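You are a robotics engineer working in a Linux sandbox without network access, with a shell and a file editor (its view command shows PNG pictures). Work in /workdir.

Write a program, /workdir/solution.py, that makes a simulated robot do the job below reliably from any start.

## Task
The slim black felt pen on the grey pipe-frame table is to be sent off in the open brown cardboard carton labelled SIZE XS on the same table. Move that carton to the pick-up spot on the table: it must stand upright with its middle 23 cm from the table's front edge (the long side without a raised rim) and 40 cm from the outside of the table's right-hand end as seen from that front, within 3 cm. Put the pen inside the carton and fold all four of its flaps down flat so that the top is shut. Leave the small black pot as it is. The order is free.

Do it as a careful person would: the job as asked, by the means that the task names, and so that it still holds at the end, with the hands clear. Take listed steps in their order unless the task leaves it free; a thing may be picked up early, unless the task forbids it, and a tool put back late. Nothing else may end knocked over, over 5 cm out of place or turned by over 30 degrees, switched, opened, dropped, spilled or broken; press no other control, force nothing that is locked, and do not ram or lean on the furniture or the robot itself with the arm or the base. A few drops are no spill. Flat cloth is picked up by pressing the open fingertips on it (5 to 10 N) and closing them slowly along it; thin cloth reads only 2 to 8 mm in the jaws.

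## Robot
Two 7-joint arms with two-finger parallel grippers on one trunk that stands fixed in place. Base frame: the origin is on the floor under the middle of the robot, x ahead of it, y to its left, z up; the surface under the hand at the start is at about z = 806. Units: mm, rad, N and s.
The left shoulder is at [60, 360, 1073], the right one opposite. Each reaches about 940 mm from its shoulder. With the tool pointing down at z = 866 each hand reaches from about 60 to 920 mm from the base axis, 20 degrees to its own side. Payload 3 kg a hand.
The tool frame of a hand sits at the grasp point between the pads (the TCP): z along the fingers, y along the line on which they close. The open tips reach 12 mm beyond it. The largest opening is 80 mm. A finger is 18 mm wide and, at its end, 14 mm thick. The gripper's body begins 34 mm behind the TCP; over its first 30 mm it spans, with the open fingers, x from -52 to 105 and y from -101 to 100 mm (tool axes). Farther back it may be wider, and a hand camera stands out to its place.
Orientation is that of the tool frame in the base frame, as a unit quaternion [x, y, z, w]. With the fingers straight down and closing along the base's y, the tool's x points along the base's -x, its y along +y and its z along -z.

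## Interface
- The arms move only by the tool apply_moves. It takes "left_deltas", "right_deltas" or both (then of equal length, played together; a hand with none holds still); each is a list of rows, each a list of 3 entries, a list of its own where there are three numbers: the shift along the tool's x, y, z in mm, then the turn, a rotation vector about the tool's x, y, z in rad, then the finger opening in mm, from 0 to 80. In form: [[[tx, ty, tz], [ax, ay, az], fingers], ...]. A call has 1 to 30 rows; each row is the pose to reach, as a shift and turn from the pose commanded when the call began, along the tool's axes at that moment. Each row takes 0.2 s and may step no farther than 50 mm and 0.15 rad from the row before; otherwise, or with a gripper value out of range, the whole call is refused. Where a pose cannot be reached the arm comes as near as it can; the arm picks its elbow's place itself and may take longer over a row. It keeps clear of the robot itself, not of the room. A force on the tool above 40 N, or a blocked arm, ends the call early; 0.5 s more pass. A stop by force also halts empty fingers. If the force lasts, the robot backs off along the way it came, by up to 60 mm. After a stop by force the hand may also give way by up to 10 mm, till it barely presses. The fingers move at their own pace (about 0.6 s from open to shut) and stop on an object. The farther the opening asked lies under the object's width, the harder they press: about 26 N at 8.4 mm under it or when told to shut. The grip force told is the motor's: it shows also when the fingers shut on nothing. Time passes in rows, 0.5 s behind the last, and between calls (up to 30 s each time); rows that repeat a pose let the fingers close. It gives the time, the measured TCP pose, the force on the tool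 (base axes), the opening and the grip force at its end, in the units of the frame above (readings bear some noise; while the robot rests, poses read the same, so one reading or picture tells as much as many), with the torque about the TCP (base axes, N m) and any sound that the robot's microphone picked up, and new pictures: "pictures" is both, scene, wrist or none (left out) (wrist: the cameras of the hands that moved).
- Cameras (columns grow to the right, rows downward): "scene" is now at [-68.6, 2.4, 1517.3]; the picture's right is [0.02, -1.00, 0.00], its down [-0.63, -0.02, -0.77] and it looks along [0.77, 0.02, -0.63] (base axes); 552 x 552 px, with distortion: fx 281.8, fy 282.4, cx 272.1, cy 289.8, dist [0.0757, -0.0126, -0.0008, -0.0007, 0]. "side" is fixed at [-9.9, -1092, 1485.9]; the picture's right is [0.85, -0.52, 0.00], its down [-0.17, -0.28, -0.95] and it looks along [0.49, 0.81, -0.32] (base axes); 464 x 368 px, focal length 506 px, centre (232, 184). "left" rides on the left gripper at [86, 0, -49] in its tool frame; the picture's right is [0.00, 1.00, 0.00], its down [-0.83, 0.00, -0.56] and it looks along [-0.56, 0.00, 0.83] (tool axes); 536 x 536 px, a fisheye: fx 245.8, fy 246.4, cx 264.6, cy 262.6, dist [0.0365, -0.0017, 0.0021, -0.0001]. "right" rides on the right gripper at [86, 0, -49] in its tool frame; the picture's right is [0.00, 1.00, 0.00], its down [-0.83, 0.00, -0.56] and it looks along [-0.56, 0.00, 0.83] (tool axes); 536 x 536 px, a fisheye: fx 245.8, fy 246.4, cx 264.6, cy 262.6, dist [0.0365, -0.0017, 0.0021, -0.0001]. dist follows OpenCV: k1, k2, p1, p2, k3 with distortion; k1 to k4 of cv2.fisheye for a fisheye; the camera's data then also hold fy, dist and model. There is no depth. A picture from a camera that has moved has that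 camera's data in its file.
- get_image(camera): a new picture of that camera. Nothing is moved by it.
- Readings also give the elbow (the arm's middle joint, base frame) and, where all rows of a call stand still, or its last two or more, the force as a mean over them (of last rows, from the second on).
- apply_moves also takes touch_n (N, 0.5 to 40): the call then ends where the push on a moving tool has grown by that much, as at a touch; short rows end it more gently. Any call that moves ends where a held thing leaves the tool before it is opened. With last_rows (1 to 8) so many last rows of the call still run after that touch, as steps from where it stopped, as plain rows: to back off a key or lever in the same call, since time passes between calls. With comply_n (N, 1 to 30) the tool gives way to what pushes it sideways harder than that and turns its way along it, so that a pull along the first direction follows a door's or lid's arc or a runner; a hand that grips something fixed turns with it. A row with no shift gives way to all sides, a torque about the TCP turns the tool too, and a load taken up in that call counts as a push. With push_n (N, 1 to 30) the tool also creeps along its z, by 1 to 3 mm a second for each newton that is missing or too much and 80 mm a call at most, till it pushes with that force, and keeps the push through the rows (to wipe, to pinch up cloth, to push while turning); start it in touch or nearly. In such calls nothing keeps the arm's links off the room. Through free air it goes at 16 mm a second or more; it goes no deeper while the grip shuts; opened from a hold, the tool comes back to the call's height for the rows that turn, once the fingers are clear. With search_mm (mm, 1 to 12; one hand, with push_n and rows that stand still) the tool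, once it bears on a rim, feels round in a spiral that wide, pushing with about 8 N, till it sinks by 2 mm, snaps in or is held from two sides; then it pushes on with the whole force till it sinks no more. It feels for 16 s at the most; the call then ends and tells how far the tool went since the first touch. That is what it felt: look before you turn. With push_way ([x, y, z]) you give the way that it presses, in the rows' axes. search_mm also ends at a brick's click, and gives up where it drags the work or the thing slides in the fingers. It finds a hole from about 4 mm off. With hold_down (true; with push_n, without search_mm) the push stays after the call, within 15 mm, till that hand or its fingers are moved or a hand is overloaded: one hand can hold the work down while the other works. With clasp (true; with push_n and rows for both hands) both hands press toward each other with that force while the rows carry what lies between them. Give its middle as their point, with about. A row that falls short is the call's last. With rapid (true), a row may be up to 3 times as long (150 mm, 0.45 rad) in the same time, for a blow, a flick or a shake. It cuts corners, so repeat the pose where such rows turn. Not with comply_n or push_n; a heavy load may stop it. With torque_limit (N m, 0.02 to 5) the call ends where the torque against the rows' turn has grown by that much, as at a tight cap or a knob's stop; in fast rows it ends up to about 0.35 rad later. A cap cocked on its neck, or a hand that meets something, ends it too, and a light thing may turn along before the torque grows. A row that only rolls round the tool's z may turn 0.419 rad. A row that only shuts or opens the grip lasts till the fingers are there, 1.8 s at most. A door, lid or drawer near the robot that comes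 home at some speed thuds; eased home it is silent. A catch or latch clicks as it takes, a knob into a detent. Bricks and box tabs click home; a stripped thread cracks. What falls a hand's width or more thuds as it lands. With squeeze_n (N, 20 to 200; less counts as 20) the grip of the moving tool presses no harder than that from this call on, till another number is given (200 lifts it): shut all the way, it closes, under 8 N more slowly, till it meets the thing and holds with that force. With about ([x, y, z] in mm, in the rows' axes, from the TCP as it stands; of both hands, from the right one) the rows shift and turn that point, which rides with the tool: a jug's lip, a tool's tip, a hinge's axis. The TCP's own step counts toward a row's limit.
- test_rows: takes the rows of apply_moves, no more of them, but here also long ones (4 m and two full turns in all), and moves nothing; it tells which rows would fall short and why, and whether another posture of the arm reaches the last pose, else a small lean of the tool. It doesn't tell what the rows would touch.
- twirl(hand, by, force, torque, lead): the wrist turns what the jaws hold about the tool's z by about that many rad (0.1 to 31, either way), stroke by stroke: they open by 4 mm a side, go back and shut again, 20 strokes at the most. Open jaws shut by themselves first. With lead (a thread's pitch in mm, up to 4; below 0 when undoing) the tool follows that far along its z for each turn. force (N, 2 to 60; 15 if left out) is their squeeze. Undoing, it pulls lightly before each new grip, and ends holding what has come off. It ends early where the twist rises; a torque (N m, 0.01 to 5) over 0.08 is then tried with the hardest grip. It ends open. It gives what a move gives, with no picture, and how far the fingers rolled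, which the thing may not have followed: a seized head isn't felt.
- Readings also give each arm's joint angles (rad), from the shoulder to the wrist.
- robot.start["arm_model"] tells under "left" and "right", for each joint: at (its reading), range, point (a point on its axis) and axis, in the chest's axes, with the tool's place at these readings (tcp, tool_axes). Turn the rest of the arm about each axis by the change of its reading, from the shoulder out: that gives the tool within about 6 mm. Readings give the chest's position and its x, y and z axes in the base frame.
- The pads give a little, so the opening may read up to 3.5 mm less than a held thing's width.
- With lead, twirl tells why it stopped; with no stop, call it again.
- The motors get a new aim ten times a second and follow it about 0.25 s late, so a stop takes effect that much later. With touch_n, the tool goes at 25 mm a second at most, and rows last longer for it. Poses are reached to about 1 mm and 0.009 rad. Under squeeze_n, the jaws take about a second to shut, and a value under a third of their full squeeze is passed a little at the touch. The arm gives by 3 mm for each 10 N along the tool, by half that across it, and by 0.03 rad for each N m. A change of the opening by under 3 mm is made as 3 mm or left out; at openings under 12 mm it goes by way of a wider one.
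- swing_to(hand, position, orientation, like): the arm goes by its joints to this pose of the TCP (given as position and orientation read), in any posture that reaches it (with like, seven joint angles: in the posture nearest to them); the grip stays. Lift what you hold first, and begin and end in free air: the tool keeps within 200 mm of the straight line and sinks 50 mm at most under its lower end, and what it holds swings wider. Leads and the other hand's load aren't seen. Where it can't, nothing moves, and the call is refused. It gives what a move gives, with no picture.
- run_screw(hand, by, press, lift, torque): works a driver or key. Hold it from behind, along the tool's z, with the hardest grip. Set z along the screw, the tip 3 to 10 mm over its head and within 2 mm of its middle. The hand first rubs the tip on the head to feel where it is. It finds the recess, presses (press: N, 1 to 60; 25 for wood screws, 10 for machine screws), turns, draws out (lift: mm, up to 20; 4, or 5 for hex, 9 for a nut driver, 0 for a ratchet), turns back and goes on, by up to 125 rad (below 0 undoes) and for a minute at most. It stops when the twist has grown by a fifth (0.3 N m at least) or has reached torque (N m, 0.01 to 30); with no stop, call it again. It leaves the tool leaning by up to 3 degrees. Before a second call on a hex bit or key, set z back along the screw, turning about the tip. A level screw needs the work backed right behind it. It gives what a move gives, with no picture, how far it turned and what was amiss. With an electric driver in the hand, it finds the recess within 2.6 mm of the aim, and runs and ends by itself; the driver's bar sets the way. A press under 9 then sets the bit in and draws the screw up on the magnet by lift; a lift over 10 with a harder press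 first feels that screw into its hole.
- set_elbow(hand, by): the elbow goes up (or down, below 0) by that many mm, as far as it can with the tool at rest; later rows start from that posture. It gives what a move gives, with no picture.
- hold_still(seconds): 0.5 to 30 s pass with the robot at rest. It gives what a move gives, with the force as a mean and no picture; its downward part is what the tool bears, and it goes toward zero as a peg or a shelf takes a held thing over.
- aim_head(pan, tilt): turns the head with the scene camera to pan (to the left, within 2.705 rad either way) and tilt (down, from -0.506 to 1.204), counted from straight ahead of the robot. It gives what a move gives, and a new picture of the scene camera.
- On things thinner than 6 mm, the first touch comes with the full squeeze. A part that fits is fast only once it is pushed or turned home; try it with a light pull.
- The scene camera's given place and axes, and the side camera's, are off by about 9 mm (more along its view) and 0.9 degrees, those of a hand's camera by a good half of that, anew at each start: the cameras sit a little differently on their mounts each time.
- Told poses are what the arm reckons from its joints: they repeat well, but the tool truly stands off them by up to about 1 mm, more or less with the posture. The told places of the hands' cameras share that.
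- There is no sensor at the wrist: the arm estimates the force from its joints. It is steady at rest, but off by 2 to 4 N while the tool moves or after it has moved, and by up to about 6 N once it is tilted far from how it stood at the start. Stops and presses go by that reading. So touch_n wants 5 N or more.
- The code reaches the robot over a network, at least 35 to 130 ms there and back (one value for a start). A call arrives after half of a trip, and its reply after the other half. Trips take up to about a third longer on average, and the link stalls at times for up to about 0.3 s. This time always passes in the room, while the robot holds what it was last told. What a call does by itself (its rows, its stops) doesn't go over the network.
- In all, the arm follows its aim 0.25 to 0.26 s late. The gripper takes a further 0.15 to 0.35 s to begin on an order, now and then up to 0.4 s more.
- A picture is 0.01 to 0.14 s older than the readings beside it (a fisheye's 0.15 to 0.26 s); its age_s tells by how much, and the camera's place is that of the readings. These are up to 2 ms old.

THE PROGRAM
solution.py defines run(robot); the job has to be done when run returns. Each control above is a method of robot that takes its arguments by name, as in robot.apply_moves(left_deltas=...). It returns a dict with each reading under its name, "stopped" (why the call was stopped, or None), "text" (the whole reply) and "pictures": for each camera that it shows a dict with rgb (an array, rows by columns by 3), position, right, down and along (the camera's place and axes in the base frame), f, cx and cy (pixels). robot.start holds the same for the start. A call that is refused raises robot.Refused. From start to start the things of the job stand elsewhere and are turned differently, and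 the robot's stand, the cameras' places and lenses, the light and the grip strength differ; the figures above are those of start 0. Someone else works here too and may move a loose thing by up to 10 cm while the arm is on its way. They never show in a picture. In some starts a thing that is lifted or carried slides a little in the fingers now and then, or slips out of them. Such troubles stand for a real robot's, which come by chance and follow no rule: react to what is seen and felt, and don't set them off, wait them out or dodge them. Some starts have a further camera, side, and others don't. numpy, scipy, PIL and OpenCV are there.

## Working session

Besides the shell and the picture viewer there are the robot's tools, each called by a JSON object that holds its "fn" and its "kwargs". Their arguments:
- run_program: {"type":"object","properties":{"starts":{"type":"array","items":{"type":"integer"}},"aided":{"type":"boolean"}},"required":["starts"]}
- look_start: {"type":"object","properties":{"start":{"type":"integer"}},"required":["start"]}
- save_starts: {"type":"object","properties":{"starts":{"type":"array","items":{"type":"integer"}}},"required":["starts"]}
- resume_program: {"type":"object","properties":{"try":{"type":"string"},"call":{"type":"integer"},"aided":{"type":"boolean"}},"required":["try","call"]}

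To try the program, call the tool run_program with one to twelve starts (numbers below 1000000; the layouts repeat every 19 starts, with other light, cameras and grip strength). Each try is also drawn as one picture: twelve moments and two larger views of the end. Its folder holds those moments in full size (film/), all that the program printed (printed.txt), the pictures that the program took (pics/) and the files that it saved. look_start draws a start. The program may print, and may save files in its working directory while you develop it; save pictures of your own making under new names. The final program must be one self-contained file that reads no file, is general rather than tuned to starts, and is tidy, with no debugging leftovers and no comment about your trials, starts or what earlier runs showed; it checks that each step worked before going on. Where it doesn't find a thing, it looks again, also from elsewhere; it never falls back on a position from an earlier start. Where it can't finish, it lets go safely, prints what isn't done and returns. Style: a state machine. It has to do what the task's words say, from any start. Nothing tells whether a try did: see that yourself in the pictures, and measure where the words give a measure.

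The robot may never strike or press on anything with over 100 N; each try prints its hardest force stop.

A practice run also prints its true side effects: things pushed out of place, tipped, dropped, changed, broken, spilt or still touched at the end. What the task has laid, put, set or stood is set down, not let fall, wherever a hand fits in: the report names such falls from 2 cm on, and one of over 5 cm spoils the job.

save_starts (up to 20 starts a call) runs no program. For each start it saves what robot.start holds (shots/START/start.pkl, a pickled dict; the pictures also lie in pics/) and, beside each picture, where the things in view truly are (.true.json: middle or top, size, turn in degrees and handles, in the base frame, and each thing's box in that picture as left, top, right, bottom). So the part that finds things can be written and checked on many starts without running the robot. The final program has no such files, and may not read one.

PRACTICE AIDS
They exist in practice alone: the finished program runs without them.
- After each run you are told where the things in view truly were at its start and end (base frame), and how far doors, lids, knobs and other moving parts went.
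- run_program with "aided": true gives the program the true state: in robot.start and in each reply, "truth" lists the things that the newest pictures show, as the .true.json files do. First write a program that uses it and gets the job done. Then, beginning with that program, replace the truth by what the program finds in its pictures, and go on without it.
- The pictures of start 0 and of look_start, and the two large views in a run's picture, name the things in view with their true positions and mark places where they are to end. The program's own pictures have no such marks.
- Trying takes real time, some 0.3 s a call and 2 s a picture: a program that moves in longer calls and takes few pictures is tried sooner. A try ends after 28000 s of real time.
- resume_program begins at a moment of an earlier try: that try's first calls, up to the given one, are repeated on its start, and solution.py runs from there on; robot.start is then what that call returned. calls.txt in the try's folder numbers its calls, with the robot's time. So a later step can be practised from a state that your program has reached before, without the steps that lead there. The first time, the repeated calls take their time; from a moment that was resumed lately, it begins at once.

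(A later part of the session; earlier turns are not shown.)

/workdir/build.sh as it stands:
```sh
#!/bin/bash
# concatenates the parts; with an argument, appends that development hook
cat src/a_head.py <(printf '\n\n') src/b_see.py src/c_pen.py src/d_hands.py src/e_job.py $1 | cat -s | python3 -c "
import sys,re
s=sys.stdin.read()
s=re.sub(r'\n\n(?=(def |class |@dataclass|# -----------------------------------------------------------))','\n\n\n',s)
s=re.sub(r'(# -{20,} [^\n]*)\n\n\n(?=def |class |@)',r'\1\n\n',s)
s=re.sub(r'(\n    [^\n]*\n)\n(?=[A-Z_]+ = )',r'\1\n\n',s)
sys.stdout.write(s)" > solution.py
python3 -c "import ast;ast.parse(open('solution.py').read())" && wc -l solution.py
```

{"fn": "run_program", "kwargs": {"starts": [80,81,82,83,84,85,86,87,88,89,90,91]}}

```text
start 80: the program ran to its end; ended at 178 s after 85 calls; force stops 0; side effects: none; picture: runs/029_start80/film.png
truly, at the start (base frame, mm): packing carton middle [578.0, -180.0, 913.0], turned -90.0 degrees; pipe table top [630.0, -220.0, 806.0], turned -90.0 degrees; slim felt pen middle [642.0, 395.0, 813.0], turned 38.0 degrees; left flap middle [578.0, 34.0, 1003.0], turned to 198.1 degrees (shut 0.0, open 112.0); right flap middle [578.0, -394.0, 1003.0], turned to 198.1 degrees (shut 0.0, open 112.0); front flap middle [431.0, -180.0, 1076.0], turned to 114.0 degrees (shut 0.0, open 112.0); back flap middle [725.0, -180.0, 1076.0], turned to 114.0 degrees (shut 0.0, open 112.0)
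truly, at the end (base frame, mm): packing carton middle [626.0, -101.0, 913.0], turned -90.0 degrees; pipe table top [630.0, -220.0, 806.0], turned -90.0 degrees; slim felt pen middle [635.0, -64.0, 819.0], turned 0.0 degrees; left flap middle [626.0, -1.0, 1019.0], turned to -0.0 degrees (shut 0.0, open 112.0); right flap middle [626.0, -200.0, 1019.0], turned to -0.0 degrees (shut 0.0, open 112.0); front flap middle [565.0, -101.0, 1023.0], turned to -0.0 degrees (shut 0.0, open 112.0); back flap middle [687.0, -101.0, 1023.0], turned to -0.0 degrees (shut 0.0, open 112.0)
truly, parts that move: left flap turns from 0 (shut) to 112 (open) degrees: 198.1 at the start, -0 to 198.3 on the way, -0 at the end; right flap turns from 0 (shut) to 112 (open) degrees: 198.1 at the start, -0 to 198.5 on the way, -0 at the end; front flap turns from 0 (shut) to 112 (open) degrees: 114 at the start, -0 to 122.1 on the way, -0 at the end; back flap turns from 0 (shut) to 112 (open) degrees: 114 at the start, -0 to 114.4 on the way, -0 at the end
Done: the shut carton with the pen stands 4 mm from the pick-up spot.

start 81: the program ran to its end; ended at 195 s after 86 calls; force stops 0; side effects: none; picture: runs/029_start81/film.png
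truly, at the start (base frame, mm): packing carton middle [554.0, -236.0, 913.0], turned -90.0 degrees; pipe table top [580.0, -220.0, 806.0], turned -90.0 degrees; slim felt pen middle [426.0, 532.0, 813.0], turned 40.0 degrees; left flap middle [554.0, -22.0, 1003.0], turned to 198.1 degrees (shut 0.0, open 112.0); right flap middle [554.0, -450.0, 1003.0], turned to 198.1 degrees (shut 0.0, open 112.0); front flap middle [407.0, -236.0, 1076.0], turned to 114.0 degrees (shut 0.0, open 112.0); back flap middle [701.0, -236.0, 1076.0], turned to 114.0 degrees (shut 0.0, open 112.0)
truly, at the end (base frame, mm): packing carton middle [583.0, -100.0, 913.0], turned -90.0 degrees; slim felt pen middle [599.0, -61.0, 819.0], turned -180.0 degrees; left flap middle [582.0, -1.0, 1019.0], turned to -0.0 degrees (shut 0.0, open 112.0); right flap middle [583.0, -200.0, 1019.0], turned to -0.0 degrees (shut 0.0, open 112.0); front flap middle [522.0, -100.0, 1023.0], turned to -0.0 degrees (shut 0.0, open 112.0); back flap middle [644.0, -100.0, 1023.0], turned to -0.0 degrees (shut 0.0, open 112.0)
truly, parts that move: left flap turns from 0 (shut) to 112 (open) degrees: 198.1 at the start, -0 to 198.3 on the way, -0 at the end; right flap turns from 0 (shut) to 112 (open) degrees: 198.1 at the start, -0 to 198.5 on the way, -0 at the end; front flap turns from 0 (shut) to 112 (open) degrees: 114 at the start, -0 to 121.1 on the way, -0 at the end; back flap turns from 0 (shut) to 112 (open) degrees: 114 at the start, -0 to 114.4 on the way, -0 at the end
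Done: the shut carton with the pen stands 2 mm from the pick-up spot.

start 82: the program ran to its end; ended at 202 s after 97 calls; force stops 0; side effects: none; picture: runs/029_start82/film.png
truly, at the start (base frame, mm): packing carton middle [560.0, -168.0, 913.0], turned -90.0 degrees; pipe table top [630.0, -170.0, 806.0], turned -90.0 degrees; slim felt pen middle [571.0, 517.0, 813.0], turned -170.0 degrees; left flap middle [560.0, 46.0, 1003.0], turned to 198.1 degrees (shut 0.0, open 112.0); right flap middle [560.0, -382.0, 1003.0], turned to 198.1 degrees (shut 0.0, open 112.0); front flap middle [413.0, -168.0, 1076.0], turned to 114.0 degrees (shut 0.0, open 112.0); back flap middle [707.0, -168.0, 1076.0], turned to 114.0 degrees (shut 0.0, open 112.0)
truly, at the end (base frame, mm): packing carton middle [635.0, -53.0, 913.0], turned -90.0 degrees; slim felt pen middle [644.0, -16.0, 819.0], turned 180.0 degrees; left flap middle [635.0, 47.0, 1019.0], turned to -0.0 degrees (shut 0.0, open 112.0); right flap middle [634.0, -152.0, 1019.0], turned to -0.0 degrees (shut 0.0, open 112.0); front flap middle [574.0, -52.0, 1023.0], turned to -0.0 degrees (shut 0.0, open 112.0); back flap middle [696.0, -53.0, 1023.0], turned to -0.0 degrees (shut 0.0, open 112.0)
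truly, parts that move: left flap turns from 0 (shut) to 112 (open) degrees: 198.1 at the start, -0 to 198.3 on the way, -0 at the end; right flap turns from 0 (shut) to 112 (open) degrees: 198.1 at the start, -0 to 198.5 on the way, -0 at the end; front flap turns from 0 (shut) to 112 (open) degrees: 114 at the start, -0 to 122.1 on the way, -0 at the end; back flap turns from 0 (shut) to 112 (open) degrees: 114 at the start, -0 to 114.3 on the way, -0 at the end
Looking again, as the pen slipped out of the fingers.
Done: the shut carton with the pen stands 5 mm from the pick-up spot.

start 83: the program ran to its end; ended at 177 s after 84 calls; force stops 0; side effects: none; picture: runs/029_start83/film.png
truly, at the start (base frame, mm): packing carton middle [698.0, -116.0, 913.0], turned -90.0 degrees; slim felt pen middle [535.0, 350.0, 813.0], turned -153.0 degrees; left flap middle [698.0, 98.0, 1003.0], turned to 198.1 degrees (shut 0.0, open 112.0); right flap middle [698.0, -330.0, 1003.0], turned to 198.1 degrees (shut 0.0, open 112.0); front flap middle [551.0, -116.0, 1076.0], turned to 114.0 degrees (shut 0.0, open 112.0); back flap middle [845.0, -116.0, 1076.0], turned to 114.0 degrees (shut 0.0, open 112.0)
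truly, at the end (base frame, mm): packing carton middle [636.0, -104.0, 913.0], turned -90.0 degrees; slim felt pen middle [649.0, -67.0, 819.0], turned -180.0 degrees; left flap middle [635.0, -4.0, 1019.0], turned to -0.0 degrees (shut 0.0, open 112.0); right flap middle [636.0, -203.0, 1019.0], turned to -0.0 degrees (shut 0.0, open 112.0); front flap middle [575.0, -104.0, 1023.0], turned to -0.0 degrees (shut 0.0, open 112.0); back flap middle [697.0, -104.0, 1023.0], turned to -0.0 degrees (shut 0.0, open 112.0)
truly, parts that move: left flap turns from 0 (shut) to 112 (open) degrees: 198.1 at the start, -0 to 198.3 on the way, -0 at the end; right flap turns from 0 (shut) to 112 (open) degrees: 198.1 at the start, -0 to 198.5 on the way, -0 at the end; front flap turns from 0 (shut) to 112 (open) degrees: 114 at the start, -0 to 124.7 on the way, -0 at the end; back flap turns from 0 (shut) to 112 (open) degrees: 114 at the start, -0 to 114.4 on the way, -0 at the end
Done: the shut carton with the pen stands 8 mm from the pick-up spot.

start 84: the program ran to its end; ended at 182 s after 86 calls; force stops 0; side effects: none; picture: runs/029_start84/film.png
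truly, at the start (base frame, mm): packing carton middle [495.0, -110.0, 913.0], turned -90.0 degrees; pipe table top [580.0, -170.0, 806.0], turned -90.0 degrees; slim felt pen middle [461.0, 398.0, 813.0], turned -56.0 degrees; left flap middle [495.0, 104.0, 1003.0], turned to 198.1 degrees (shut 0.0, open 112.0); right flap middle [495.0, -324.0, 1003.0], turned to 198.1 degrees (shut 0.0, open 112.0); front flap middle [348.0, -110.0, 1076.0], turned to 114.0 degrees (shut 0.0, open 112.0); back flap middle [642.0, -110.0, 1076.0], turned to 114.0 degrees (shut 0.0, open 112.0)
truly, at the end (base frame, mm): packing carton middle [575.0, -51.0, 913.0], turned -90.0 degrees; slim felt pen middle [585.0, -13.0, 819.0], turned 0.0 degrees; left flap middle [575.0, 49.0, 1019.0], turned to -0.0 degrees (shut 0.0, open 112.0); right flap middle [575.0, -150.0, 1019.0], turned to -0.0 degrees (shut 0.0, open 112.0); front flap middle [514.0, -51.0, 1023.0], turned to -0.0 degrees (shut 0.0, open 112.0); back flap middle [636.0, -51.0, 1023.0], turned to -0.0 degrees (shut 0.0, open 112.0)
truly, parts that move: left flap turns from 0 (shut) to 112 (open) degrees: 198.1 at the start, -0 to 198.2 on the way, -0 at the end; right flap turns from 0 (shut) to 112 (open) degrees: 198.1 at the start, -0 to 198.4 on the way, -0 at the end; front flap turns from 0 (shut) to 112 (open) degrees: 114 at the start, -0 to 114.4 on the way, -0 at the end; back flap turns from 0 (shut) to 112 (open) degrees: 114 at the start, -0 to 114.3 on the way, -0 at the end
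Done: the shut carton with the pen stands 5 mm from the pick-up spot.

start 85: the program ran to its end; ended at 183 s after 85 calls; force stops 0; side effects: none; picture: runs/029_start85/film.png
truly, at the start (base frame, mm): packing carton middle [534.0, 83.0, 913.0], turned -90.0 degrees; slim felt pen middle [638.0, 483.0, 813.0], turned 133.0 degrees; left flap middle [534.0, 297.0, 1003.0], turned to 198.1 degrees (shut 0.0, open 112.0); right flap middle [534.0, -131.0, 1003.0], turned to 198.1 degrees (shut 0.0, open 112.0); front flap middle [387.0, 83.0, 1076.0], turned to 114.0 degrees (shut 0.0, open 112.0); back flap middle [681.0, 83.0, 1076.0], turned to 114.0 degrees (shut 0.0, open 112.0)
truly, at the end (base frame, mm): packing carton middle [632.0, 1.0, 913.0], turned -90.0 degrees; slim felt pen middle [649.0, 37.0, 819.0], turned 179.0 degrees; left flap middle [632.0, 100.0, 1019.0], turned to -0.0 degrees (shut 0.0, open 112.0); right flap middle [632.0, -99.0, 1019.0], turned to -0.0 degrees (shut 0.0, open 112.0); front flap middle [571.0, 1.0, 1023.0], turned to -0.0 degrees (shut 0.0, open 112.0); back flap middle [693.0, 1.0, 1023.0], turned to -0.0 degrees (shut 0.0, open 112.0)
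truly, parts that move: left flap turns from 0 (shut) to 112 (open) degrees: 198.1 at the start, -0 to 198.3 on the way, -0 at the end; right flap turns from 0 (shut) to 112 (open) degrees: 198.1 at the start, -0 to 198.4 on the way, -0 at the end; front flap turns from 0 (shut) to 112 (open) degrees: 114 at the start, -0 to 117 on the way, -0 at the end; back flap turns from 0 (shut) to 112 (open) degrees: 114 at the start, -0 to 114.3 on the way, -0 at the end
Done: the shut carton with the pen stands 2 mm from the pick-up spot.

start 86: the program ran to its end; ended at 178 s after 85 calls; force stops 0; side effects: none; picture: runs/029_start86/film.png
truly, at the start (base frame, mm): packing carton middle [576.0, -100.0, 913.0], turned -90.0 degrees; pipe table top [630.0, -170.0, 806.0], turned -90.0 degrees; slim felt pen middle [577.0, 474.0, 813.0], turned -125.0 degrees; left flap middle [576.0, 114.0, 1003.0], turned to 198.1 degrees (shut 0.0, open 112.0); right flap middle [576.0, -314.0, 1003.0], turned to 198.1 degrees (shut 0.0, open 112.0); front flap middle [429.0, -100.0, 1076.0], turned to 114.0 degrees (shut 0.0, open 112.0); back flap middle [723.0, -100.0, 1076.0], turned to 114.0 degrees (shut 0.0, open 112.0)
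truly, at the end (base frame, mm): packing carton middle [625.0, -56.0, 913.0], turned -90.0 degrees; slim felt pen middle [640.0, -19.0, 819.0], turned 179.0 degrees; left flap middle [626.0, 43.0, 1019.0], turned to -0.0 degrees (shut 0.0, open 112.0); right flap middle [625.0, -156.0, 1019.0], turned to -0.0 degrees (shut 0.0, open 112.0); front flap middle [564.0, -56.0, 1023.0], turned to -0.0 degrees (shut 0.0, open 112.0); back flap middle [686.0, -57.0, 1023.0], turned to -0.0 degrees (shut 0.0, open 112.0)
truly, parts that move: left flap turns from 0 (shut) to 112 (open) degrees: 198.1 at the start, -0 to 198.3 on the way, -0 at the end; right flap turns from 0 (shut) to 112 (open) degrees: 198.1 at the start, -0 to 198.4 on the way, -0 at the end; front flap turns from 0 (shut) to 112 (open) degrees: 114 at the start, -0 to 117.5 on the way, -0 at the end; back flap turns from 0 (shut) to 112 (open) degrees: 114 at the start, -0 to 114.3 on the way, -0 at the end
Done: the shut carton with the pen stands 8 mm from the pick-up spot.

start 87: the program ran to its end; ended at 178 s after 82 calls; force stops 0; side effects: none; picture: runs/029_start87/film.png
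truly, at the start (base frame, mm): packing carton middle [652.0, -225.0, 913.0], turned -90.0 degrees; slim felt pen middle [417.0, 441.0, 813.0], turned -153.0 degrees; left flap middle [652.0, -11.0, 1003.0], turned to 198.1 degrees (shut 0.0, open 112.0); right flap middle [652.0, -439.0, 1003.0], turned to 198.1 degrees (shut 0.0, open 112.0); front flap middle [505.0, -225.0, 1076.0], turned to 114.0 degrees (shut 0.0, open 112.0); back flap middle [799.0, -225.0, 1076.0], turned to 114.0 degrees (shut 0.0, open 112.0)
truly, at the end (base frame, mm): packing carton middle [580.0, -47.0, 913.0], turned -90.0 degrees; slim felt pen middle [580.0, -9.0, 819.0], turned -180.0 degrees; left flap middle [579.0, 52.0, 1019.0], turned to -0.0 degrees (shut 0.0, open 112.0); front flap middle [519.0, -47.0, 1023.0], turned to -0.0 degrees (shut 0.0, open 112.0); back flap middle [641.0, -47.0, 1023.0], turned to -0.0 degrees (shut 0.0, open 112.0)
truly, parts that move: left flap turns from 0 (shut) to 112 (open) degrees: 198.1 at the start, -0 to 198.2 on the way, -0 at the end; right flap turns from 0 (shut) to 112 (open) degrees: 198.1 at the start, -0 to 198.4 on the way, -0 at the end; front flap turns from 0 (shut) to 112 (open) degrees: 114 at the start, -0 to 114.4 on the way, -0 at the end; back flap turns from 0 (shut) to 112 (open) degrees: 114 at the start, -0 to 114.3 on the way, -0 at the end
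Done: the shut carton with the pen stands 3 mm from the pick-up spot.

start 88: the program ran to its end; ended at 211 s after 99 calls; force stops 0; side effects: none; picture: runs/029_start88/film.png
truly, at the start (base frame, mm): packing carton middle [701.0, -252.0, 913.0], turned -90.0 degrees; slim felt pen middle [469.0, 339.0, 813.0], turned 96.0 degrees; left flap middle [701.0, -38.0, 1003.0], turned to 198.1 degrees (shut 0.0, open 112.0); right flap middle [701.0, -466.0, 1003.0], turned to 198.1 degrees (shut 0.0, open 112.0); front flap middle [554.0, -252.0, 1076.0], turned to 114.0 degrees (shut 0.0, open 112.0); back flap middle [848.0, -252.0, 1076.0], turned to 114.0 degrees (shut 0.0, open 112.0)
truly, at the end (base frame, mm): packing carton middle [631.0, -49.0, 913.0], turned -90.0 degrees; slim felt pen middle [642.0, -10.0, 819.0], turned 0.0 degrees; left flap middle [632.0, 50.0, 1019.0], turned to -0.0 degrees (shut 0.0, open 112.0); front flap middle [570.0, -49.0, 1023.0], turned to -0.0 degrees (shut 0.0, open 112.0); back flap middle [692.0, -49.0, 1023.0], turned to -0.0 degrees (shut 0.0, open 112.0)
truly, parts that move: left flap turns from 0 (shut) to 112 (open) degrees: 198.1 at the start, -0 to 198.3 on the way, -0 at the end; right flap turns from 0 (shut) to 112 (open) degrees: 198.1 at the start, -0 to 198.5 on the way, -0 at the end; front flap turns from 0 (shut) to 112 (open) degrees: 114 at the start, -0 to 117.3 on the way, -0 at the end; back flap turns from 0 (shut) to 112 (open) degrees: 114 at the start, -0 to 114.4 on the way, -0 at the end
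Done: the shut carton with the pen stands 2 mm from the pick-up spot.

start 89: the program ran to its end; ended at 208 s after 96 calls; force stops 0; side effects: none; picture: runs/029_start89/film.png
truly, at the start (base frame, mm): packing carton middle [499.0, -203.0, 913.0], turned -90.0 degrees; pipe table top [580.0, -170.0, 806.0], turned -90.0 degrees; slim felt pen middle [526.0, 526.0, 813.0], turned -68.0 degrees; left flap middle [499.0, 11.0, 1003.0], turned to 198.1 degrees (shut 0.0, open 112.0); right flap middle [499.0, -417.0, 1003.0], turned to 198.1 degrees (shut 0.0, open 112.0); front flap middle [351.0, -203.0, 1075.0], turned to 115.7 degrees (shut 0.0, open 112.0); back flap middle [645.0, -203.0, 1076.0], turned to 113.9 degrees (shut 0.0, open 112.0)
truly, at the end (base frame, mm): packing carton middle [581.0, -50.0, 913.0], turned -90.0 degrees; slim felt pen middle [590.0, -13.0, 819.0], turned 0.0 degrees; left flap middle [580.0, 50.0, 1019.0], turned to -0.0 degrees (shut 0.0, open 112.0); right flap middle [581.0, -149.0, 1019.0], turned to -0.0 degrees (shut 0.0, open 112.0); front flap middle [520.0, -50.0, 1023.0], turned to -0.0 degrees (shut 0.0, open 112.0); back flap middle [642.0, -50.0, 1023.0], turned to -0.0 degrees (shut 0.0, open 112.0)
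truly, parts that move: left flap turns from 0 (shut) to 112 (open) degrees: 198.1 at the start, -0 to 198.2 on the way, -0 at the end; right flap turns from 0 (shut) to 112 (open) degrees: 198.1 at the start, -0 to 198.3 on the way, -0 at the end; front flap turns from 0 (shut) to 112 (open) degrees: 115.7 at the start, -0 to 116 on the way, -0 at the end; back flap turns from 0 (shut) to 112 (open) degrees: 113.9 at the start, -0 to 114.2 on the way, -0 at the end
Looking again, as the pen is not where it was.
Done: the shut carton with the pen stands 0 mm from the pick-up spot.

start 90: the program ran to its end; ended at 197 s after 97 calls; force stops 0; side effects: none; picture: runs/029_start90/film.png
truly, at the start (base frame, mm): packing carton middle [542.0, -172.0, 913.0], turned -90.0 degrees; pipe table top [580.0, -170.0, 806.0], turned -90.0 degrees; slim felt pen middle [475.0, 562.0, 813.0], turned 0.0 degrees; left flap middle [542.0, 42.0, 1003.0], turned to 198.1 degrees (shut 0.0, open 112.0); right flap middle [542.0, -386.0, 1003.0], turned to 198.1 degrees (shut 0.0, open 112.0); front flap middle [395.0, -172.0, 1076.0], turned to 114.0 degrees (shut 0.0, open 112.0); back flap middle [689.0, -172.0, 1076.0], turned to 114.0 degrees (shut 0.0, open 112.0)
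truly, at the end (base frame, mm): packing carton middle [584.0, -53.0, 913.0], turned -90.0 degrees; slim felt pen middle [594.0, -16.0, 819.0], turned 0.0 degrees; left flap middle [584.0, 47.0, 1019.0], turned to -0.0 degrees (shut 0.0, open 112.0); right flap middle [583.0, -152.0, 1019.0], turned to -0.0 degrees (shut 0.0, open 112.0); front flap middle [523.0, -52.0, 1023.0], turned to -0.0 degrees (shut 0.0, open 112.0); back flap middle [645.0, -53.0, 1023.0], turned to -0.0 degrees (shut 0.0, open 112.0)
truly, parts that move: left flap turns from 0 (shut) to 112 (open) degrees: 198.1 at the start, -0 to 198.2 on the way, -0 at the end; right flap turns from 0 (shut) to 112 (open) degrees: 198.1 at the start, -0 to 198.4 on the way, -0 at the end; front flap turns from 0 (shut) to 112 (open) degrees: 114 at the start, -0 to 114.4 on the way, -0 at the end; back flap turns from 0 (shut) to 112 (open) degrees: 114 at the start, -0 to 114.3 on the way, -0 at the end
Looking again, as the pen slipped out of the fingers.
Done: the shut carton with the pen stands 5 mm from the pick-up spot.

start 91: the program ran to its end; ended at 210 s after 98 calls; force stops 0; side effects: none; picture: runs/029_start91/film.png
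truly, at the start (base frame, mm): packing carton middle [725.0, -166.0, 913.0], turned -90.0 degrees; pipe table top [630.0, -170.0, 806.0], turned -90.0 degrees; slim felt pen middle [507.0, 324.0, 813.0], turned -177.0 degrees; left flap middle [725.0, 48.0, 1003.0], turned to 198.1 degrees (shut 0.0, open 112.0); right flap middle [725.0, -380.0, 1003.0], turned to 198.1 degrees (shut 0.0, open 112.0); front flap middle [578.0, -166.0, 1076.0], turned to 114.0 degrees (shut 0.0, open 112.0); back flap middle [872.0, -166.0, 1076.0], turned to 114.0 degrees (shut 0.0, open 112.0)
truly, at the end (base frame, mm): packing carton middle [633.0, -48.0, 913.0], turned -90.0 degrees; slim felt pen middle [642.0, -10.0, 819.0], turned 180.0 degrees; right flap middle [633.0, -147.0, 1019.0], turned to -0.0 degrees (shut 0.0, open 112.0); front flap middle [572.0, -48.0, 1023.0], turned to -0.0 degrees (shut 0.0, open 112.0); back flap middle [694.0, -48.0, 1023.0], turned to -0.0 degrees (shut 0.0, open 112.0)
truly, parts that move: left flap turns from 0 (shut) to 112 (open) degrees: 198.1 at the start, -0 to 198.3 on the way, -0 at the end; right flap turns from 0 (shut) to 112 (open) degrees: 198.1 at the start, -0 to 198.5 on the way, -0 at the end; front flap turns from 0 (shut) to 112 (open) degrees: 114 at the start, -0 to 118.8 on the way, -0 at the end; back flap turns from 0 (shut) to 112 (open) degrees: 114 at the start, -0 to 114.4 on the way, -0 at the end
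Done: the shut carton with the pen stands 4 mm from the pick-up spot.
```

```bash
cd /workdir && tail -c 120 src/b_see.py | od -c | tail -3; printf '\n' >> src/b_see.py && ./build.sh && diff solution.py final_v23.py
```

```text
0000140   t   i   o   n   ,       n   p   .   a   r   r   a   y   (   s
0000160   h   a   r   e   s   )   )  \n
0000170
1060 solution.py
480,481d479
< 
< 
```

View /workdir/runs/029_start90/film.png

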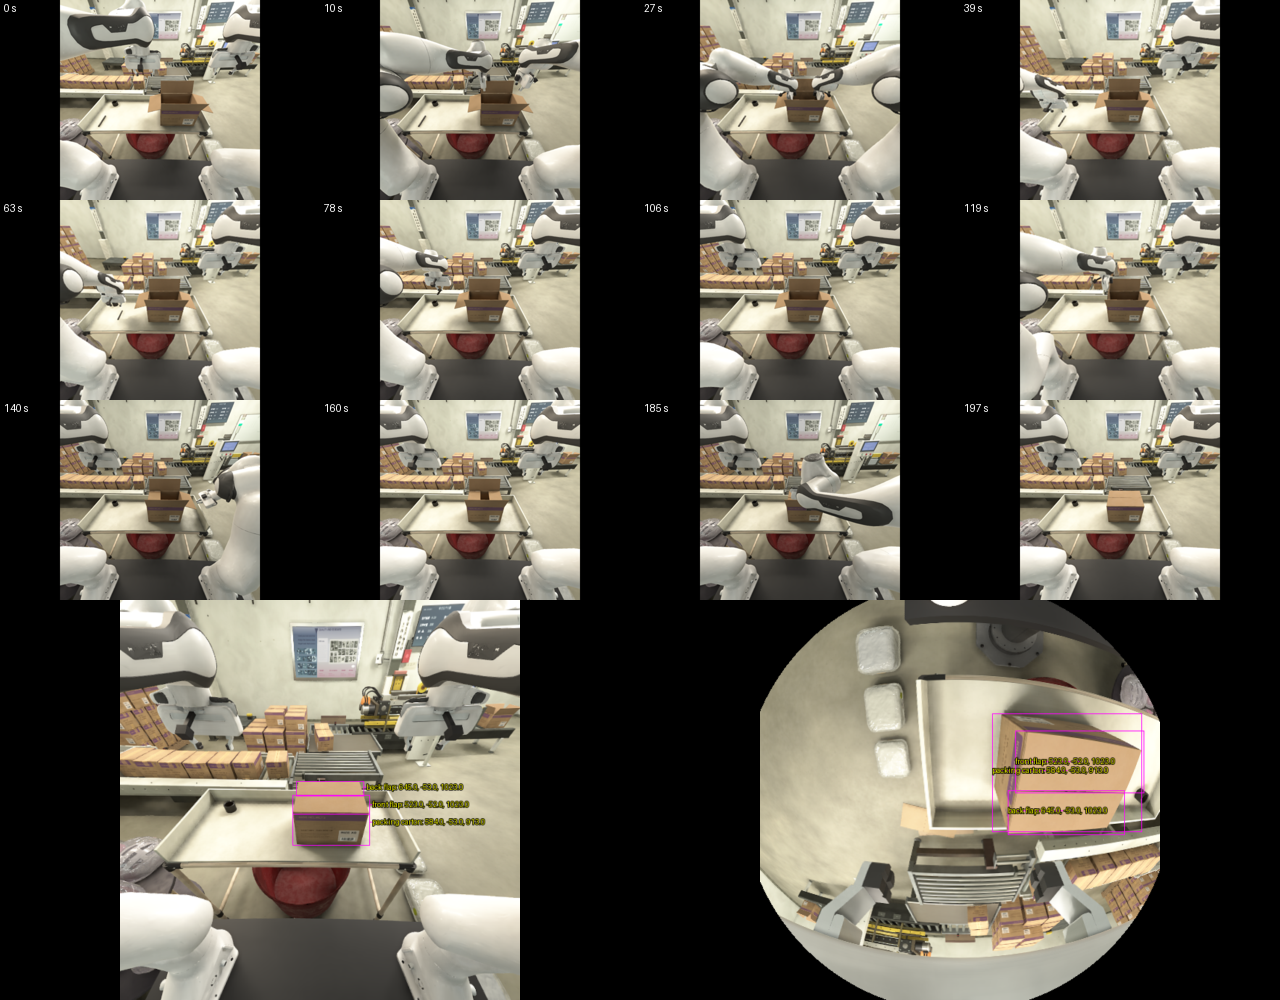

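{"fn": "run_program", "kwargs": {"starts": [92,93,94,95,96,97,98,99,100,101,102,103]}}

```text
start 92: the program ran to its end; ended at 180 s after 84 calls; force stops 0; side effects: none; picture: runs/030_start92/film.png
truly, at the start (base frame, mm): packing carton middle [523.0, -104.0, 913.0], turned -90.0 degrees; pipe table top [630.0, -220.0, 806.0], turned -90.0 degrees; slim felt pen middle [473.0, 374.0, 813.0], turned 22.0 degrees; left flap middle [523.0, 110.0, 1003.0], turned to 198.1 degrees (shut 0.0, open 112.0); right flap middle [523.0, -318.0, 1003.0], turned to 198.1 degrees (shut 0.0, open 112.0); front flap middle [378.0, -104.0, 1077.0], turned to 111.8 degrees (shut 0.0, open 112.0); back flap middle [670.0, -104.0, 1076.0], turned to 114.0 degrees (shut 0.0, open 112.0)
truly, at the end (base frame, mm): packing carton middle [624.0, -97.0, 913.0], turned -90.0 degrees; slim felt pen middle [625.0, -61.0, 819.0], turned 0.0 degrees; left flap middle [625.0, 2.0, 1019.0], turned to -0.0 degrees (shut 0.0, open 112.0); right flap middle [624.0, -197.0, 1019.0], turned to -0.0 degrees (shut 0.0, open 112.0); front flap middle [563.0, -97.0, 1023.0], turned to -0.0 degrees (shut 0.0, open 112.0); back flap middle [685.0, -98.0, 1023.0], turned to -0.0 degrees (shut 0.0, open 112.0)
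truly, parts that move: left flap turns from 0 (shut) to 112 (open) degrees: 198.1 at the start, -0 to 198.3 on the way, -0 at the end; right flap turns from 0 (shut) to 112 (open) degrees: 198.1 at the start, -0 to 198.5 on the way, -0 at the end; front flap turns from 0 (shut) to 112 (open) degrees: 111.8 at the start, -0 to 123.5 on the way, -0 at the end; back flap turns from 0 (shut) to 112 (open) degrees: 114 at the start, -0 to 114.4 on the way, -0 at the end
Done: the shut carton with the pen stands 6 mm from the pick-up spot.

start 93: the program ran to its end; ended at 181 s after 85 calls; force stops 0; side effects: none; picture: runs/030_start93/film.png
truly, at the start (base frame, mm): packing carton middle [627.0, -232.0, 913.0], turned -90.0 degrees; slim felt pen middle [620.0, 367.0, 813.0], turned -43.0 degrees; left flap middle [627.0, -18.0, 1003.0], turned to 198.1 degrees (shut 0.0, open 112.0); right flap middle [627.0, -446.0, 1003.0], turned to 198.1 degrees (shut 0.0, open 112.0); front flap middle [480.0, -232.0, 1076.0], turned to 114.0 degrees (shut 0.0, open 112.0); back flap middle [774.0, -232.0, 1076.0], turned to 114.0 degrees (shut 0.0, open 112.0)
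truly, at the end (base frame, mm): packing carton middle [580.0, -100.0, 913.0], turned -90.0 degrees; slim felt pen middle [592.0, -63.0, 819.0], turned 1.0 degrees; left flap middle [580.0, -1.0, 1019.0], turned to -0.0 degrees (shut 0.0, open 112.0); right flap middle [580.0, -200.0, 1019.0], turned to -0.0 degrees (shut 0.0, open 112.0); front flap middle [519.0, -100.0, 1023.0], turned to -0.0 degrees (shut 0.0, open 112.0); back flap middle [641.0, -100.0, 1023.0], turned to -0.0 degrees (shut 0.0, open 112.0)
truly, parts that move: left flap turns from 0 (shut) to 112 (open) degrees: 198.1 at the start, -0 to 198.2 on the way, -0 at the end; right flap turns from 0 (shut) to 112 (open) degrees: 198.1 at the start, -0 to 198.4 on the way, -0 at the end; front flap turns from 0 (shut) to 112 (open) degrees: 114 at the start, -0 to 114.4 on the way, -0 at the end; back flap turns from 0 (shut) to 112 (open) degrees: 114 at the start, -0 to 114.3 on the way, -0 at the end
Done: the shut carton with the pen stands 1 mm from the pick-up spot.

start 94: the program ran to its end; ended at 192 s after 86 calls; force stops 0; side effects: none; picture: runs/030_start94/film.png
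truly, at the start (base frame, mm): packing carton middle [643.0, -135.0, 913.0], turned -90.0 degrees; pipe table top [630.0, -170.0, 806.0], turned -90.0 degrees; slim felt pen middle [508.0, 531.0, 813.0], turned 57.0 degrees; left flap middle [643.0, 79.0, 1003.0], turned to 198.1 degrees (shut 0.0, open 112.0); right flap middle [643.0, -349.0, 1003.0], turned to 198.1 degrees (shut 0.0, open 112.0); front flap middle [496.0, -135.0, 1076.0], turned to 114.0 degrees (shut 0.0, open 112.0); back flap middle [790.0, -135.0, 1076.0], turned to 114.0 degrees (shut 0.0, open 112.0)
truly, at the end (base frame, mm): packing carton middle [630.0, -57.0, 913.0], turned -90.0 degrees; slim felt pen middle [641.0, -20.0, 819.0], turned -179.0 degrees; left flap middle [630.0, 42.0, 1019.0], turned to -0.0 degrees (shut 0.0, open 112.0); right flap middle [631.0, -157.0, 1019.0], turned to -0.0 degrees (shut 0.0, open 112.0); front flap middle [569.0, -57.0, 1023.0], turned to -0.0 degrees (shut 0.0, open 112.0); back flap middle [691.0, -57.0, 1023.0], turned to -0.0 degrees (shut 0.0, open 112.0)
truly, parts that move: left flap turns from 0 (shut) to 112 (open) degrees: 198.1 at the start, -0 to 198.3 on the way, -0 at the end; right flap turns from 0 (shut) to 112 (open) degrees: 198.1 at the start, -0 to 198.5 on the way, -0 at the end; front flap turns from 0 (shut) to 112 (open) degrees: 114 at the start, -0 to 126.5 on the way, -0 at the end; back flap turns from 0 (shut) to 112 (open) degrees: 114 at the start, -0 to 114.4 on the way, -0 at the end
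Done: the shut carton with the pen stands 8 mm from the pick-up spot.

start 95: the program ran to its end; ended at 176 s after 84 calls; force stops 0; side effects: none; picture: runs/030_start95/film.png
truly, at the start (base frame, mm): packing carton middle [632.0, -164.0, 913.0], turned -90.0 degrees; slim felt pen middle [593.0, 532.0, 813.0], turned -178.0 degrees; left flap middle [632.0, 50.0, 1003.0], turned to 198.1 degrees (shut 0.0, open 112.0); right flap middle [632.0, -378.0, 1003.0], turned to 198.1 degrees (shut 0.0, open 112.0); front flap middle [485.0, -164.0, 1076.0], turned to 114.0 degrees (shut 0.0, open 112.0); back flap middle [779.0, -164.0, 1076.0], turned to 114.0 degrees (shut 0.0, open 112.0)
truly, at the end (base frame, mm): packing carton middle [634.0, 1.0, 913.0], turned -90.0 degrees; slim felt pen middle [646.0, 38.0, 819.0], turned 180.0 degrees; left flap middle [634.0, 100.0, 1019.0], turned to -0.0 degrees (shut 0.0, open 112.0); front flap middle [573.0, 1.0, 1023.0], turned to -0.0 degrees (shut 0.0, open 112.0); back flap middle [695.0, 1.0, 1023.0], turned to -0.0 degrees (shut 0.0, open 112.0)
truly, parts that move: left flap turns from 0 (shut) to 112 (open) degrees: 198.1 at the start, -0 to 198.2 on the way, -0 at the end; right flap turns from 0 (shut) to 112 (open) degrees: 198.1 at the start, -0 to 198.4 on the way, -0 at the end; front flap turns from 0 (shut) to 112 (open) degrees: 114 at the start, -0 to 115.2 on the way, -0 at the end; back flap turns from 0 (shut) to 112 (open) degrees: 114 at the start, -0 to 114.3 on the way, -0 at the end
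Done: the shut carton with the pen stands 5 mm from the pick-up spot.

start 96: the program ran to its end; ended at 174 s after 83 calls; force stops 0; side effects: none; picture: runs/030_start96/film.png
truly, at the start (base frame, mm): packing carton middle [591.0, -145.0, 913.0], turned -90.0 degrees; pipe table top [630.0, -170.0, 806.0], turned -90.0 degrees; slim felt pen middle [553.0, 447.0, 813.0], turned -176.0 degrees; left flap middle [591.0, 69.0, 1003.0], turned to 198.1 degrees (shut 0.0, open 112.0); right flap middle [591.0, -359.0, 1003.0], turned to 198.1 degrees (shut 0.0, open 112.0); front flap middle [444.0, -145.0, 1076.0], turned to 114.0 degrees (shut 0.0, open 112.0); back flap middle [738.0, -145.0, 1076.0], turned to 114.0 degrees (shut 0.0, open 112.0)
truly, at the end (base frame, mm): packing carton middle [631.0, -51.0, 913.0], turned -90.0 degrees; slim felt pen middle [642.0, -14.0, 819.0], turned 180.0 degrees; left flap middle [632.0, 48.0, 1019.0], turned to -0.0 degrees (shut 0.0, open 112.0); front flap middle [570.0, -51.0, 1023.0], turned to -0.0 degrees (shut 0.0, open 112.0); back flap middle [692.0, -51.0, 1023.0], turned to -0.0 degrees (shut 0.0, open 112.0)
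truly, parts that move: left flap turns from 0 (shut) to 112 (open) degrees: 198.1 at the start, -0 to 198.3 on the way, -0 at the end; right flap turns from 0 (shut) to 112 (open) degrees: 198.1 at the start, -0 to 198.4 on the way, -0 at the end; front flap turns from 0 (shut) to 112 (open) degrees: 114 at the start, -0 to 119.9 on the way, -0 at the end; back flap turns from 0 (shut) to 112 (open) degrees: 114 at the start, -0 to 114.3 on the way, -0 at the end
Done: the shut carton with the pen stands 2 mm from the pick-up spot.

start 97: the program ran to its end; ended at 177 s after 84 calls; force stops 0; side effects: none; picture: runs/030_start97/film.png
truly, at the start (base frame, mm): packing carton middle [735.0, -35.0, 913.0], turned -90.0 degrees; pipe table top [630.0, -170.0, 806.0], turned -90.0 degrees; slim felt pen middle [670.0, 390.0, 813.0], turned -50.0 degrees; left flap middle [735.0, 179.0, 1003.0], turned to 198.1 degrees (shut 0.0, open 112.0); right flap middle [735.0, -249.0, 1003.0], turned to 198.1 degrees (shut 0.0, open 112.0); front flap middle [588.0, -35.0, 1076.0], turned to 114.0 degrees (shut 0.0, open 112.0); back flap middle [882.0, -35.0, 1076.0], turned to 114.0 degrees (shut 0.0, open 112.0)
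truly, at the end (base frame, mm): packing carton middle [635.0, -52.0, 913.0], turned -90.0 degrees; pipe table top [630.0, -170.0, 806.0], turned -90.0 degrees; slim felt pen middle [647.0, -14.0, 819.0], turned 0.0 degrees; left flap middle [634.0, 48.0, 1019.0], turned to -0.0 degrees (shut 0.0, open 112.0); right flap middle [636.0, -151.0, 1019.0], turned to -0.0 degrees (shut 0.0, open 112.0); front flap middle [574.0, -52.0, 1023.0], turned to -0.0 degrees (shut 0.0, open 112.0); back flap middle [696.0, -51.0, 1023.0], turned to -0.0 degrees (shut 0.0, open 112.0)
truly, parts that move: left flap turns from 0 (shut) to 112 (open) degrees: 198.1 at the start, -0 to 198.3 on the way, -0 at the end; right flap turns from 0 (shut) to 112 (open) degrees: 198.1 at the start, -0 to 198.4 on the way, -0 at the end; front flap turns from 0 (shut) to 112 (open) degrees: 114 at the start, -0 to 118.9 on the way, -0 at the end; back flap turns from 0 (shut) to 112 (open) degrees: 114 at the start, -0 to 114.3 on the way, -0 at the end
Done: the shut carton with the pen stands 5 mm from the pick-up spot.

start 98: the program ran to its end; ended at 175 s after 84 calls; force stops 0; side effects: none; picture: runs/030_start98/film.png
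truly, at the start (base frame, mm): packing carton middle [674.0, -190.0, 913.0], turned -90.0 degrees; pipe table top [580.0, -220.0, 806.0], turned -90.0 degrees; slim felt pen middle [470.0, 324.0, 813.0], turned -80.0 degrees; left flap middle [674.0, 24.0, 1003.0], turned to 198.1 degrees (shut 0.0, open 112.0); right flap middle [674.0, -404.0, 1003.0], turned to 198.1 degrees (shut 0.0, open 112.0); front flap middle [527.0, -190.0, 1076.0], turned to 114.0 degrees (shut 0.0, open 112.0); back flap middle [821.0, -190.0, 1076.0], turned to 114.0 degrees (shut 0.0, open 112.0)
truly, at the end (base frame, mm): packing carton middle [579.0, -105.0, 913.0], turned -90.0 degrees; slim felt pen middle [590.0, -66.0, 819.0], turned 0.0 degrees; left flap middle [579.0, -6.0, 1019.0], turned to -0.0 degrees (shut 0.0, open 112.0); right flap middle [579.0, -205.0, 1019.0], turned to -0.0 degrees (shut 0.0, open 112.0); front flap middle [518.0, -105.0, 1023.0], turned to -0.0 degrees (shut 0.0, open 112.0); back flap middle [640.0, -105.0, 1023.0], turned to -0.0 degrees (shut 0.0, open 112.0)
truly, parts that move: left flap turns from 0 (shut) to 112 (open) degrees: 198.1 at the start, -0 to 198.2 on the way, -0 at the end; right flap turns from 0 (shut) to 112 (open) degrees: 198.1 at the start, -0 to 198.4 on the way, -0 at the end; front flap turns from 0 (shut) to 112 (open) degrees: 114 at the start, -0 to 114.4 on the way, -0 at the end; back flap turns from 0 (shut) to 112 (open) degrees: 114 at the start, -0 to 114.3 on the way, -0 at the end
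Done: the shut carton with the pen stands 6 mm from the pick-up spot.

start 99: the program ran to its end; ended at 174 s after 84 calls; force stops 0; side effects: none; picture: runs/030_start99/film.png
truly, at the start (base frame, mm): packing carton middle [578.0, -180.0, 913.0], turned -90.0 degrees; pipe table top [630.0, -220.0, 806.0], turned -90.0 degrees; slim felt pen middle [642.0, 395.0, 813.0], turned 38.0 degrees; left flap middle [578.0, 34.0, 1003.0], turned to 198.1 degrees (shut 0.0, open 112.0); right flap middle [578.0, -394.0, 1003.0], turned to 198.1 degrees (shut 0.0, open 112.0); front flap middle [431.0, -180.0, 1076.0], turned to 114.0 degrees (shut 0.0, open 112.0); back flap middle [725.0, -180.0, 1076.0], turned to 114.0 degrees (shut 0.0, open 112.0)
truly, at the end (base frame, mm): packing carton middle [635.0, -101.0, 913.0], turned -90.0 degrees; slim felt pen middle [646.0, -61.0, 819.0], turned 0.0 degrees; left flap middle [635.0, -2.0, 1019.0], turned to -0.0 degrees (shut 0.0, open 112.0); right flap middle [635.0, -201.0, 1019.0], turned to -0.0 degrees (shut 0.0, open 112.0); front flap middle [574.0, -101.0, 1023.0], turned to -0.0 degrees (shut 0.0, open 112.0); back flap middle [696.0, -101.0, 1023.0], turned to -0.0 degrees (shut 0.0, open 112.0)
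truly, parts that move: left flap turns from 0 (shut) to 112 (open) degrees: 198.1 at the start, -0 to 198.3 on the way, -0 at the end; right flap turns from 0 (shut) to 112 (open) degrees: 198.1 at the start, -0 to 198.5 on the way, -0 at the end; front flap turns from 0 (shut) to 112 (open) degrees: 114 at the start, -0 to 124.4 on the way, -0 at the end; back flap turns from 0 (shut) to 112 (open) degrees: 114 at the start, -0 to 114.3 on the way, -0 at the end
Done: the shut carton with the pen stands 6 mm from the pick-up spot.

start 100: the program ran to its end; ended at 185 s after 87 calls; force stops 0; side effects: none; picture: runs/030_start100/film.png
truly, at the start (base frame, mm): packing carton middle [554.0, -236.0, 913.0], turned -90.0 degrees; pipe table top [580.0, -220.0, 806.0], turned -90.0 degrees; slim felt pen middle [426.0, 532.0, 813.0], turned 40.0 degrees; left flap middle [554.0, -22.0, 1003.0], turned to 198.1 degrees (shut 0.0, open 112.0); right flap middle [554.0, -450.0, 1003.0], turned to 198.1 degrees (shut 0.0, open 112.0); front flap middle [407.0, -236.0, 1076.0], turned to 114.0 degrees (shut 0.0, open 112.0); back flap middle [701.0, -236.0, 1076.0], turned to 114.0 degrees (shut 0.0, open 112.0)
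truly, at the end (base frame, mm): packing carton middle [583.0, -99.0, 913.0], turned -90.0 degrees; slim felt pen middle [598.0, -62.0, 819.0], turned 180.0 degrees; left flap middle [583.0, 0.0, 1019.0], turned to -0.0 degrees (shut 0.0, open 112.0); right flap middle [582.0, -199.0, 1019.0], turned to -0.0 degrees (shut 0.0, open 112.0); front flap middle [522.0, -99.0, 1023.0], turned to -0.0 degrees (shut 0.0, open 112.0); back flap middle [644.0, -99.0, 1023.0], turned to -0.0 degrees (shut 0.0, open 112.0)
truly, parts that move: left flap turns from 0 (shut) to 112 (open) degrees: 198.1 at the start, -0 to 198.3 on the way, -0 at the end; right flap turns from 0 (shut) to 112 (open) degrees: 198.1 at the start, -0 to 198.5 on the way, -0 at the end; front flap turns from 0 (shut) to 112 (open) degrees: 114 at the start, -0 to 121.3 on the way, -0 at the end; back flap turns from 0 (shut) to 112 (open) degrees: 114 at the start, -0 to 114.3 on the way, -0 at the end
Done: the shut carton with the pen stands 2 mm from the pick-up spot.

start 101: the program ran to its end; ended at 182 s after 85 calls; force stops 0; side effects: none; picture: runs/030_start101/film.png
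truly, at the start (base frame, mm): packing carton middle [560.0, -168.0, 913.0], turned -90.0 degrees; pipe table top [630.0, -170.0, 806.0], turned -90.0 degrees; slim felt pen middle [571.0, 517.0, 813.0], turned -170.0 degrees; left flap middle [560.0, 46.0, 1003.0], turned to 198.1 degrees (shut 0.0, open 112.0); right flap middle [560.0, -382.0, 1003.0], turned to 198.1 degrees (shut 0.0, open 112.0); front flap middle [413.0, -168.0, 1076.0], turned to 114.0 degrees (shut 0.0, open 112.0); back flap middle [707.0, -168.0, 1076.0], turned to 114.0 degrees (shut 0.0, open 112.0)
truly, at the end (base frame, mm): packing carton middle [630.0, -49.0, 913.0], turned -90.0 degrees; slim felt pen middle [639.0, -12.0, 819.0], turned 180.0 degrees; left flap middle [630.0, 50.0, 1019.0], turned to -0.0 degrees (shut 0.0, open 112.0); right flap middle [631.0, -149.0, 1019.0], turned to -0.0 degrees (shut 0.0, open 112.0); front flap middle [569.0, -49.0, 1023.0], turned to -0.0 degrees (shut 0.0, open 112.0); back flap middle [691.0, -49.0, 1023.0], turned to -0.0 degrees (shut 0.0, open 112.0)
truly, parts that move: left flap turns from 0 (shut) to 112 (open) degrees: 198.1 at the start, -0 to 198.3 on the way, -0 at the end; right flap turns from 0 (shut) to 112 (open) degrees: 198.1 at the start, -0 to 198.5 on the way, -0 at the end; front flap turns from 0 (shut) to 112 (open) degrees: 114 at the start, -0 to 120.4 on the way, -0 at the end; back flap turns from 0 (shut) to 112 (open) degrees: 114 at the start, -0 to 114.3 on the way, -0 at the end
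Done: the shut carton with the pen stands 1 mm from the pick-up spot.

start 102: the program ran to its end; ended at 184 s after 84 calls; force stops 0; side effects: none; picture: runs/030_start102/film.png
truly, at the start (base frame, mm): packing carton middle [698.0, -116.0, 913.0], turned -90.0 degrees; slim felt pen middle [535.0, 350.0, 813.0], turned -153.0 degrees; left flap middle [698.0, 98.0, 1003.0], turned to 198.1 degrees (shut 0.0, open 112.0); right flap middle [698.0, -330.0, 1003.0], turned to 198.1 degrees (shut 0.0, open 112.0); front flap middle [551.0, -116.0, 1076.0], turned to 114.0 degrees (shut 0.0, open 112.0); back flap middle [845.0, -116.0, 1076.0], turned to 114.0 degrees (shut 0.0, open 112.0)
truly, at the end (base frame, mm): packing carton middle [632.0, -99.0, 913.0], turned -90.0 degrees; slim felt pen middle [640.0, -61.0, 819.0], turned -180.0 degrees; left flap middle [631.0, 0.0, 1019.0], turned to -0.0 degrees (shut 0.0, open 112.0); front flap middle [571.0, -99.0, 1023.0], turned to -0.0 degrees (shut 0.0, open 112.0); back flap middle [693.0, -99.0, 1023.0], turned to -0.0 degrees (shut 0.0, open 112.0)
truly, parts that move: left flap turns from 0 (shut) to 112 (open) degrees: 198.1 at the start, -0 to 198.3 on the way, -0 at the end; right flap turns from 0 (shut) to 112 (open) degrees: 198.1 at the start, -0 to 198.5 on the way, -0 at the end; front flap turns from 0 (shut) to 112 (open) degrees: 114 at the start, -0 to 123.7 on the way, -0 at the end; back flap turns from 0 (shut) to 112 (open) degrees: 114 at the start, -0 to 114.4 on the way, -0 at the end
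Done: the shut carton with the pen stands 2 mm from the pick-up spot.

start 103: the program ran to its end; ended at 174 s after 86 calls; force stops 0; side effects: none; picture: runs/030_start103/film.png
truly, at the start (base frame, mm): packing carton middle [495.0, -110.0, 913.0], turned -90.0 degrees; pipe table top [580.0, -170.0, 806.0], turned -90.0 degrees; slim felt pen middle [461.0, 398.0, 813.0], turned -56.0 degrees; left flap middle [495.0, 104.0, 1003.0], turned to 198.1 degrees (shut 0.0, open 112.0); right flap middle [495.0, -324.0, 1003.0], turned to 198.1 degrees (shut 0.0, open 112.0); front flap middle [348.0, -110.0, 1076.0], turned to 114.0 degrees (shut 0.0, open 112.0); back flap middle [642.0, -110.0, 1076.0], turned to 114.0 degrees (shut 0.0, open 112.0)
truly, at the end (base frame, mm): packing carton middle [571.0, -51.0, 913.0], turned -90.0 degrees; slim felt pen middle [581.0, -12.0, 819.0], turned 0.0 degrees; left flap middle [571.0, 48.0, 1019.0], turned to -0.0 degrees (shut 0.0, open 112.0); right flap middle [570.0, -151.0, 1019.0], turned to -0.0 degrees (shut 0.0, open 112.0); front flap middle [510.0, -51.0, 1023.0], turned to -0.0 degrees (shut 0.0, open 112.0); back flap middle [632.0, -52.0, 1023.0], turned to -0.0 degrees (shut 0.0, open 112.0)
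truly, parts that move: left flap turns from 0 (shut) to 112 (open) degrees: 198.1 at the start, -0 to 198.2 on the way, -0 at the end; right flap turns from 0 (shut) to 112 (open) degrees: 198.1 at the start, -0 to 198.4 on the way, -0 at the end; front flap turns from 0 (shut) to 112 (open) degrees: 114 at the start, -0 to 114.4 on the way, -0 at the end; back flap turns from 0 (shut) to 112 (open) degrees: 114 at the start, -0 to 114.3 on the way, -0 at the end
Done: the shut carton with the pen stands 10 mm from the pick-up spot.
```

```bash
cd /workdir && cmp solution.py runs/030_start103/solution.py && echo same-as-tested; tail -4 solution.py; grep -c "development\|_say\|truth" solution.py; cat runs/029_*/printed.txt runs/030_*/printed.txt | grep -v "^Done" | sort | uniq -c
```

```text
same-as-tested


def run(robot):
    Job(robot).run()
0
      1 Looking again, as the pen is not where it was.
      2 Looking again, as the pen slipped out of the fingers.
```

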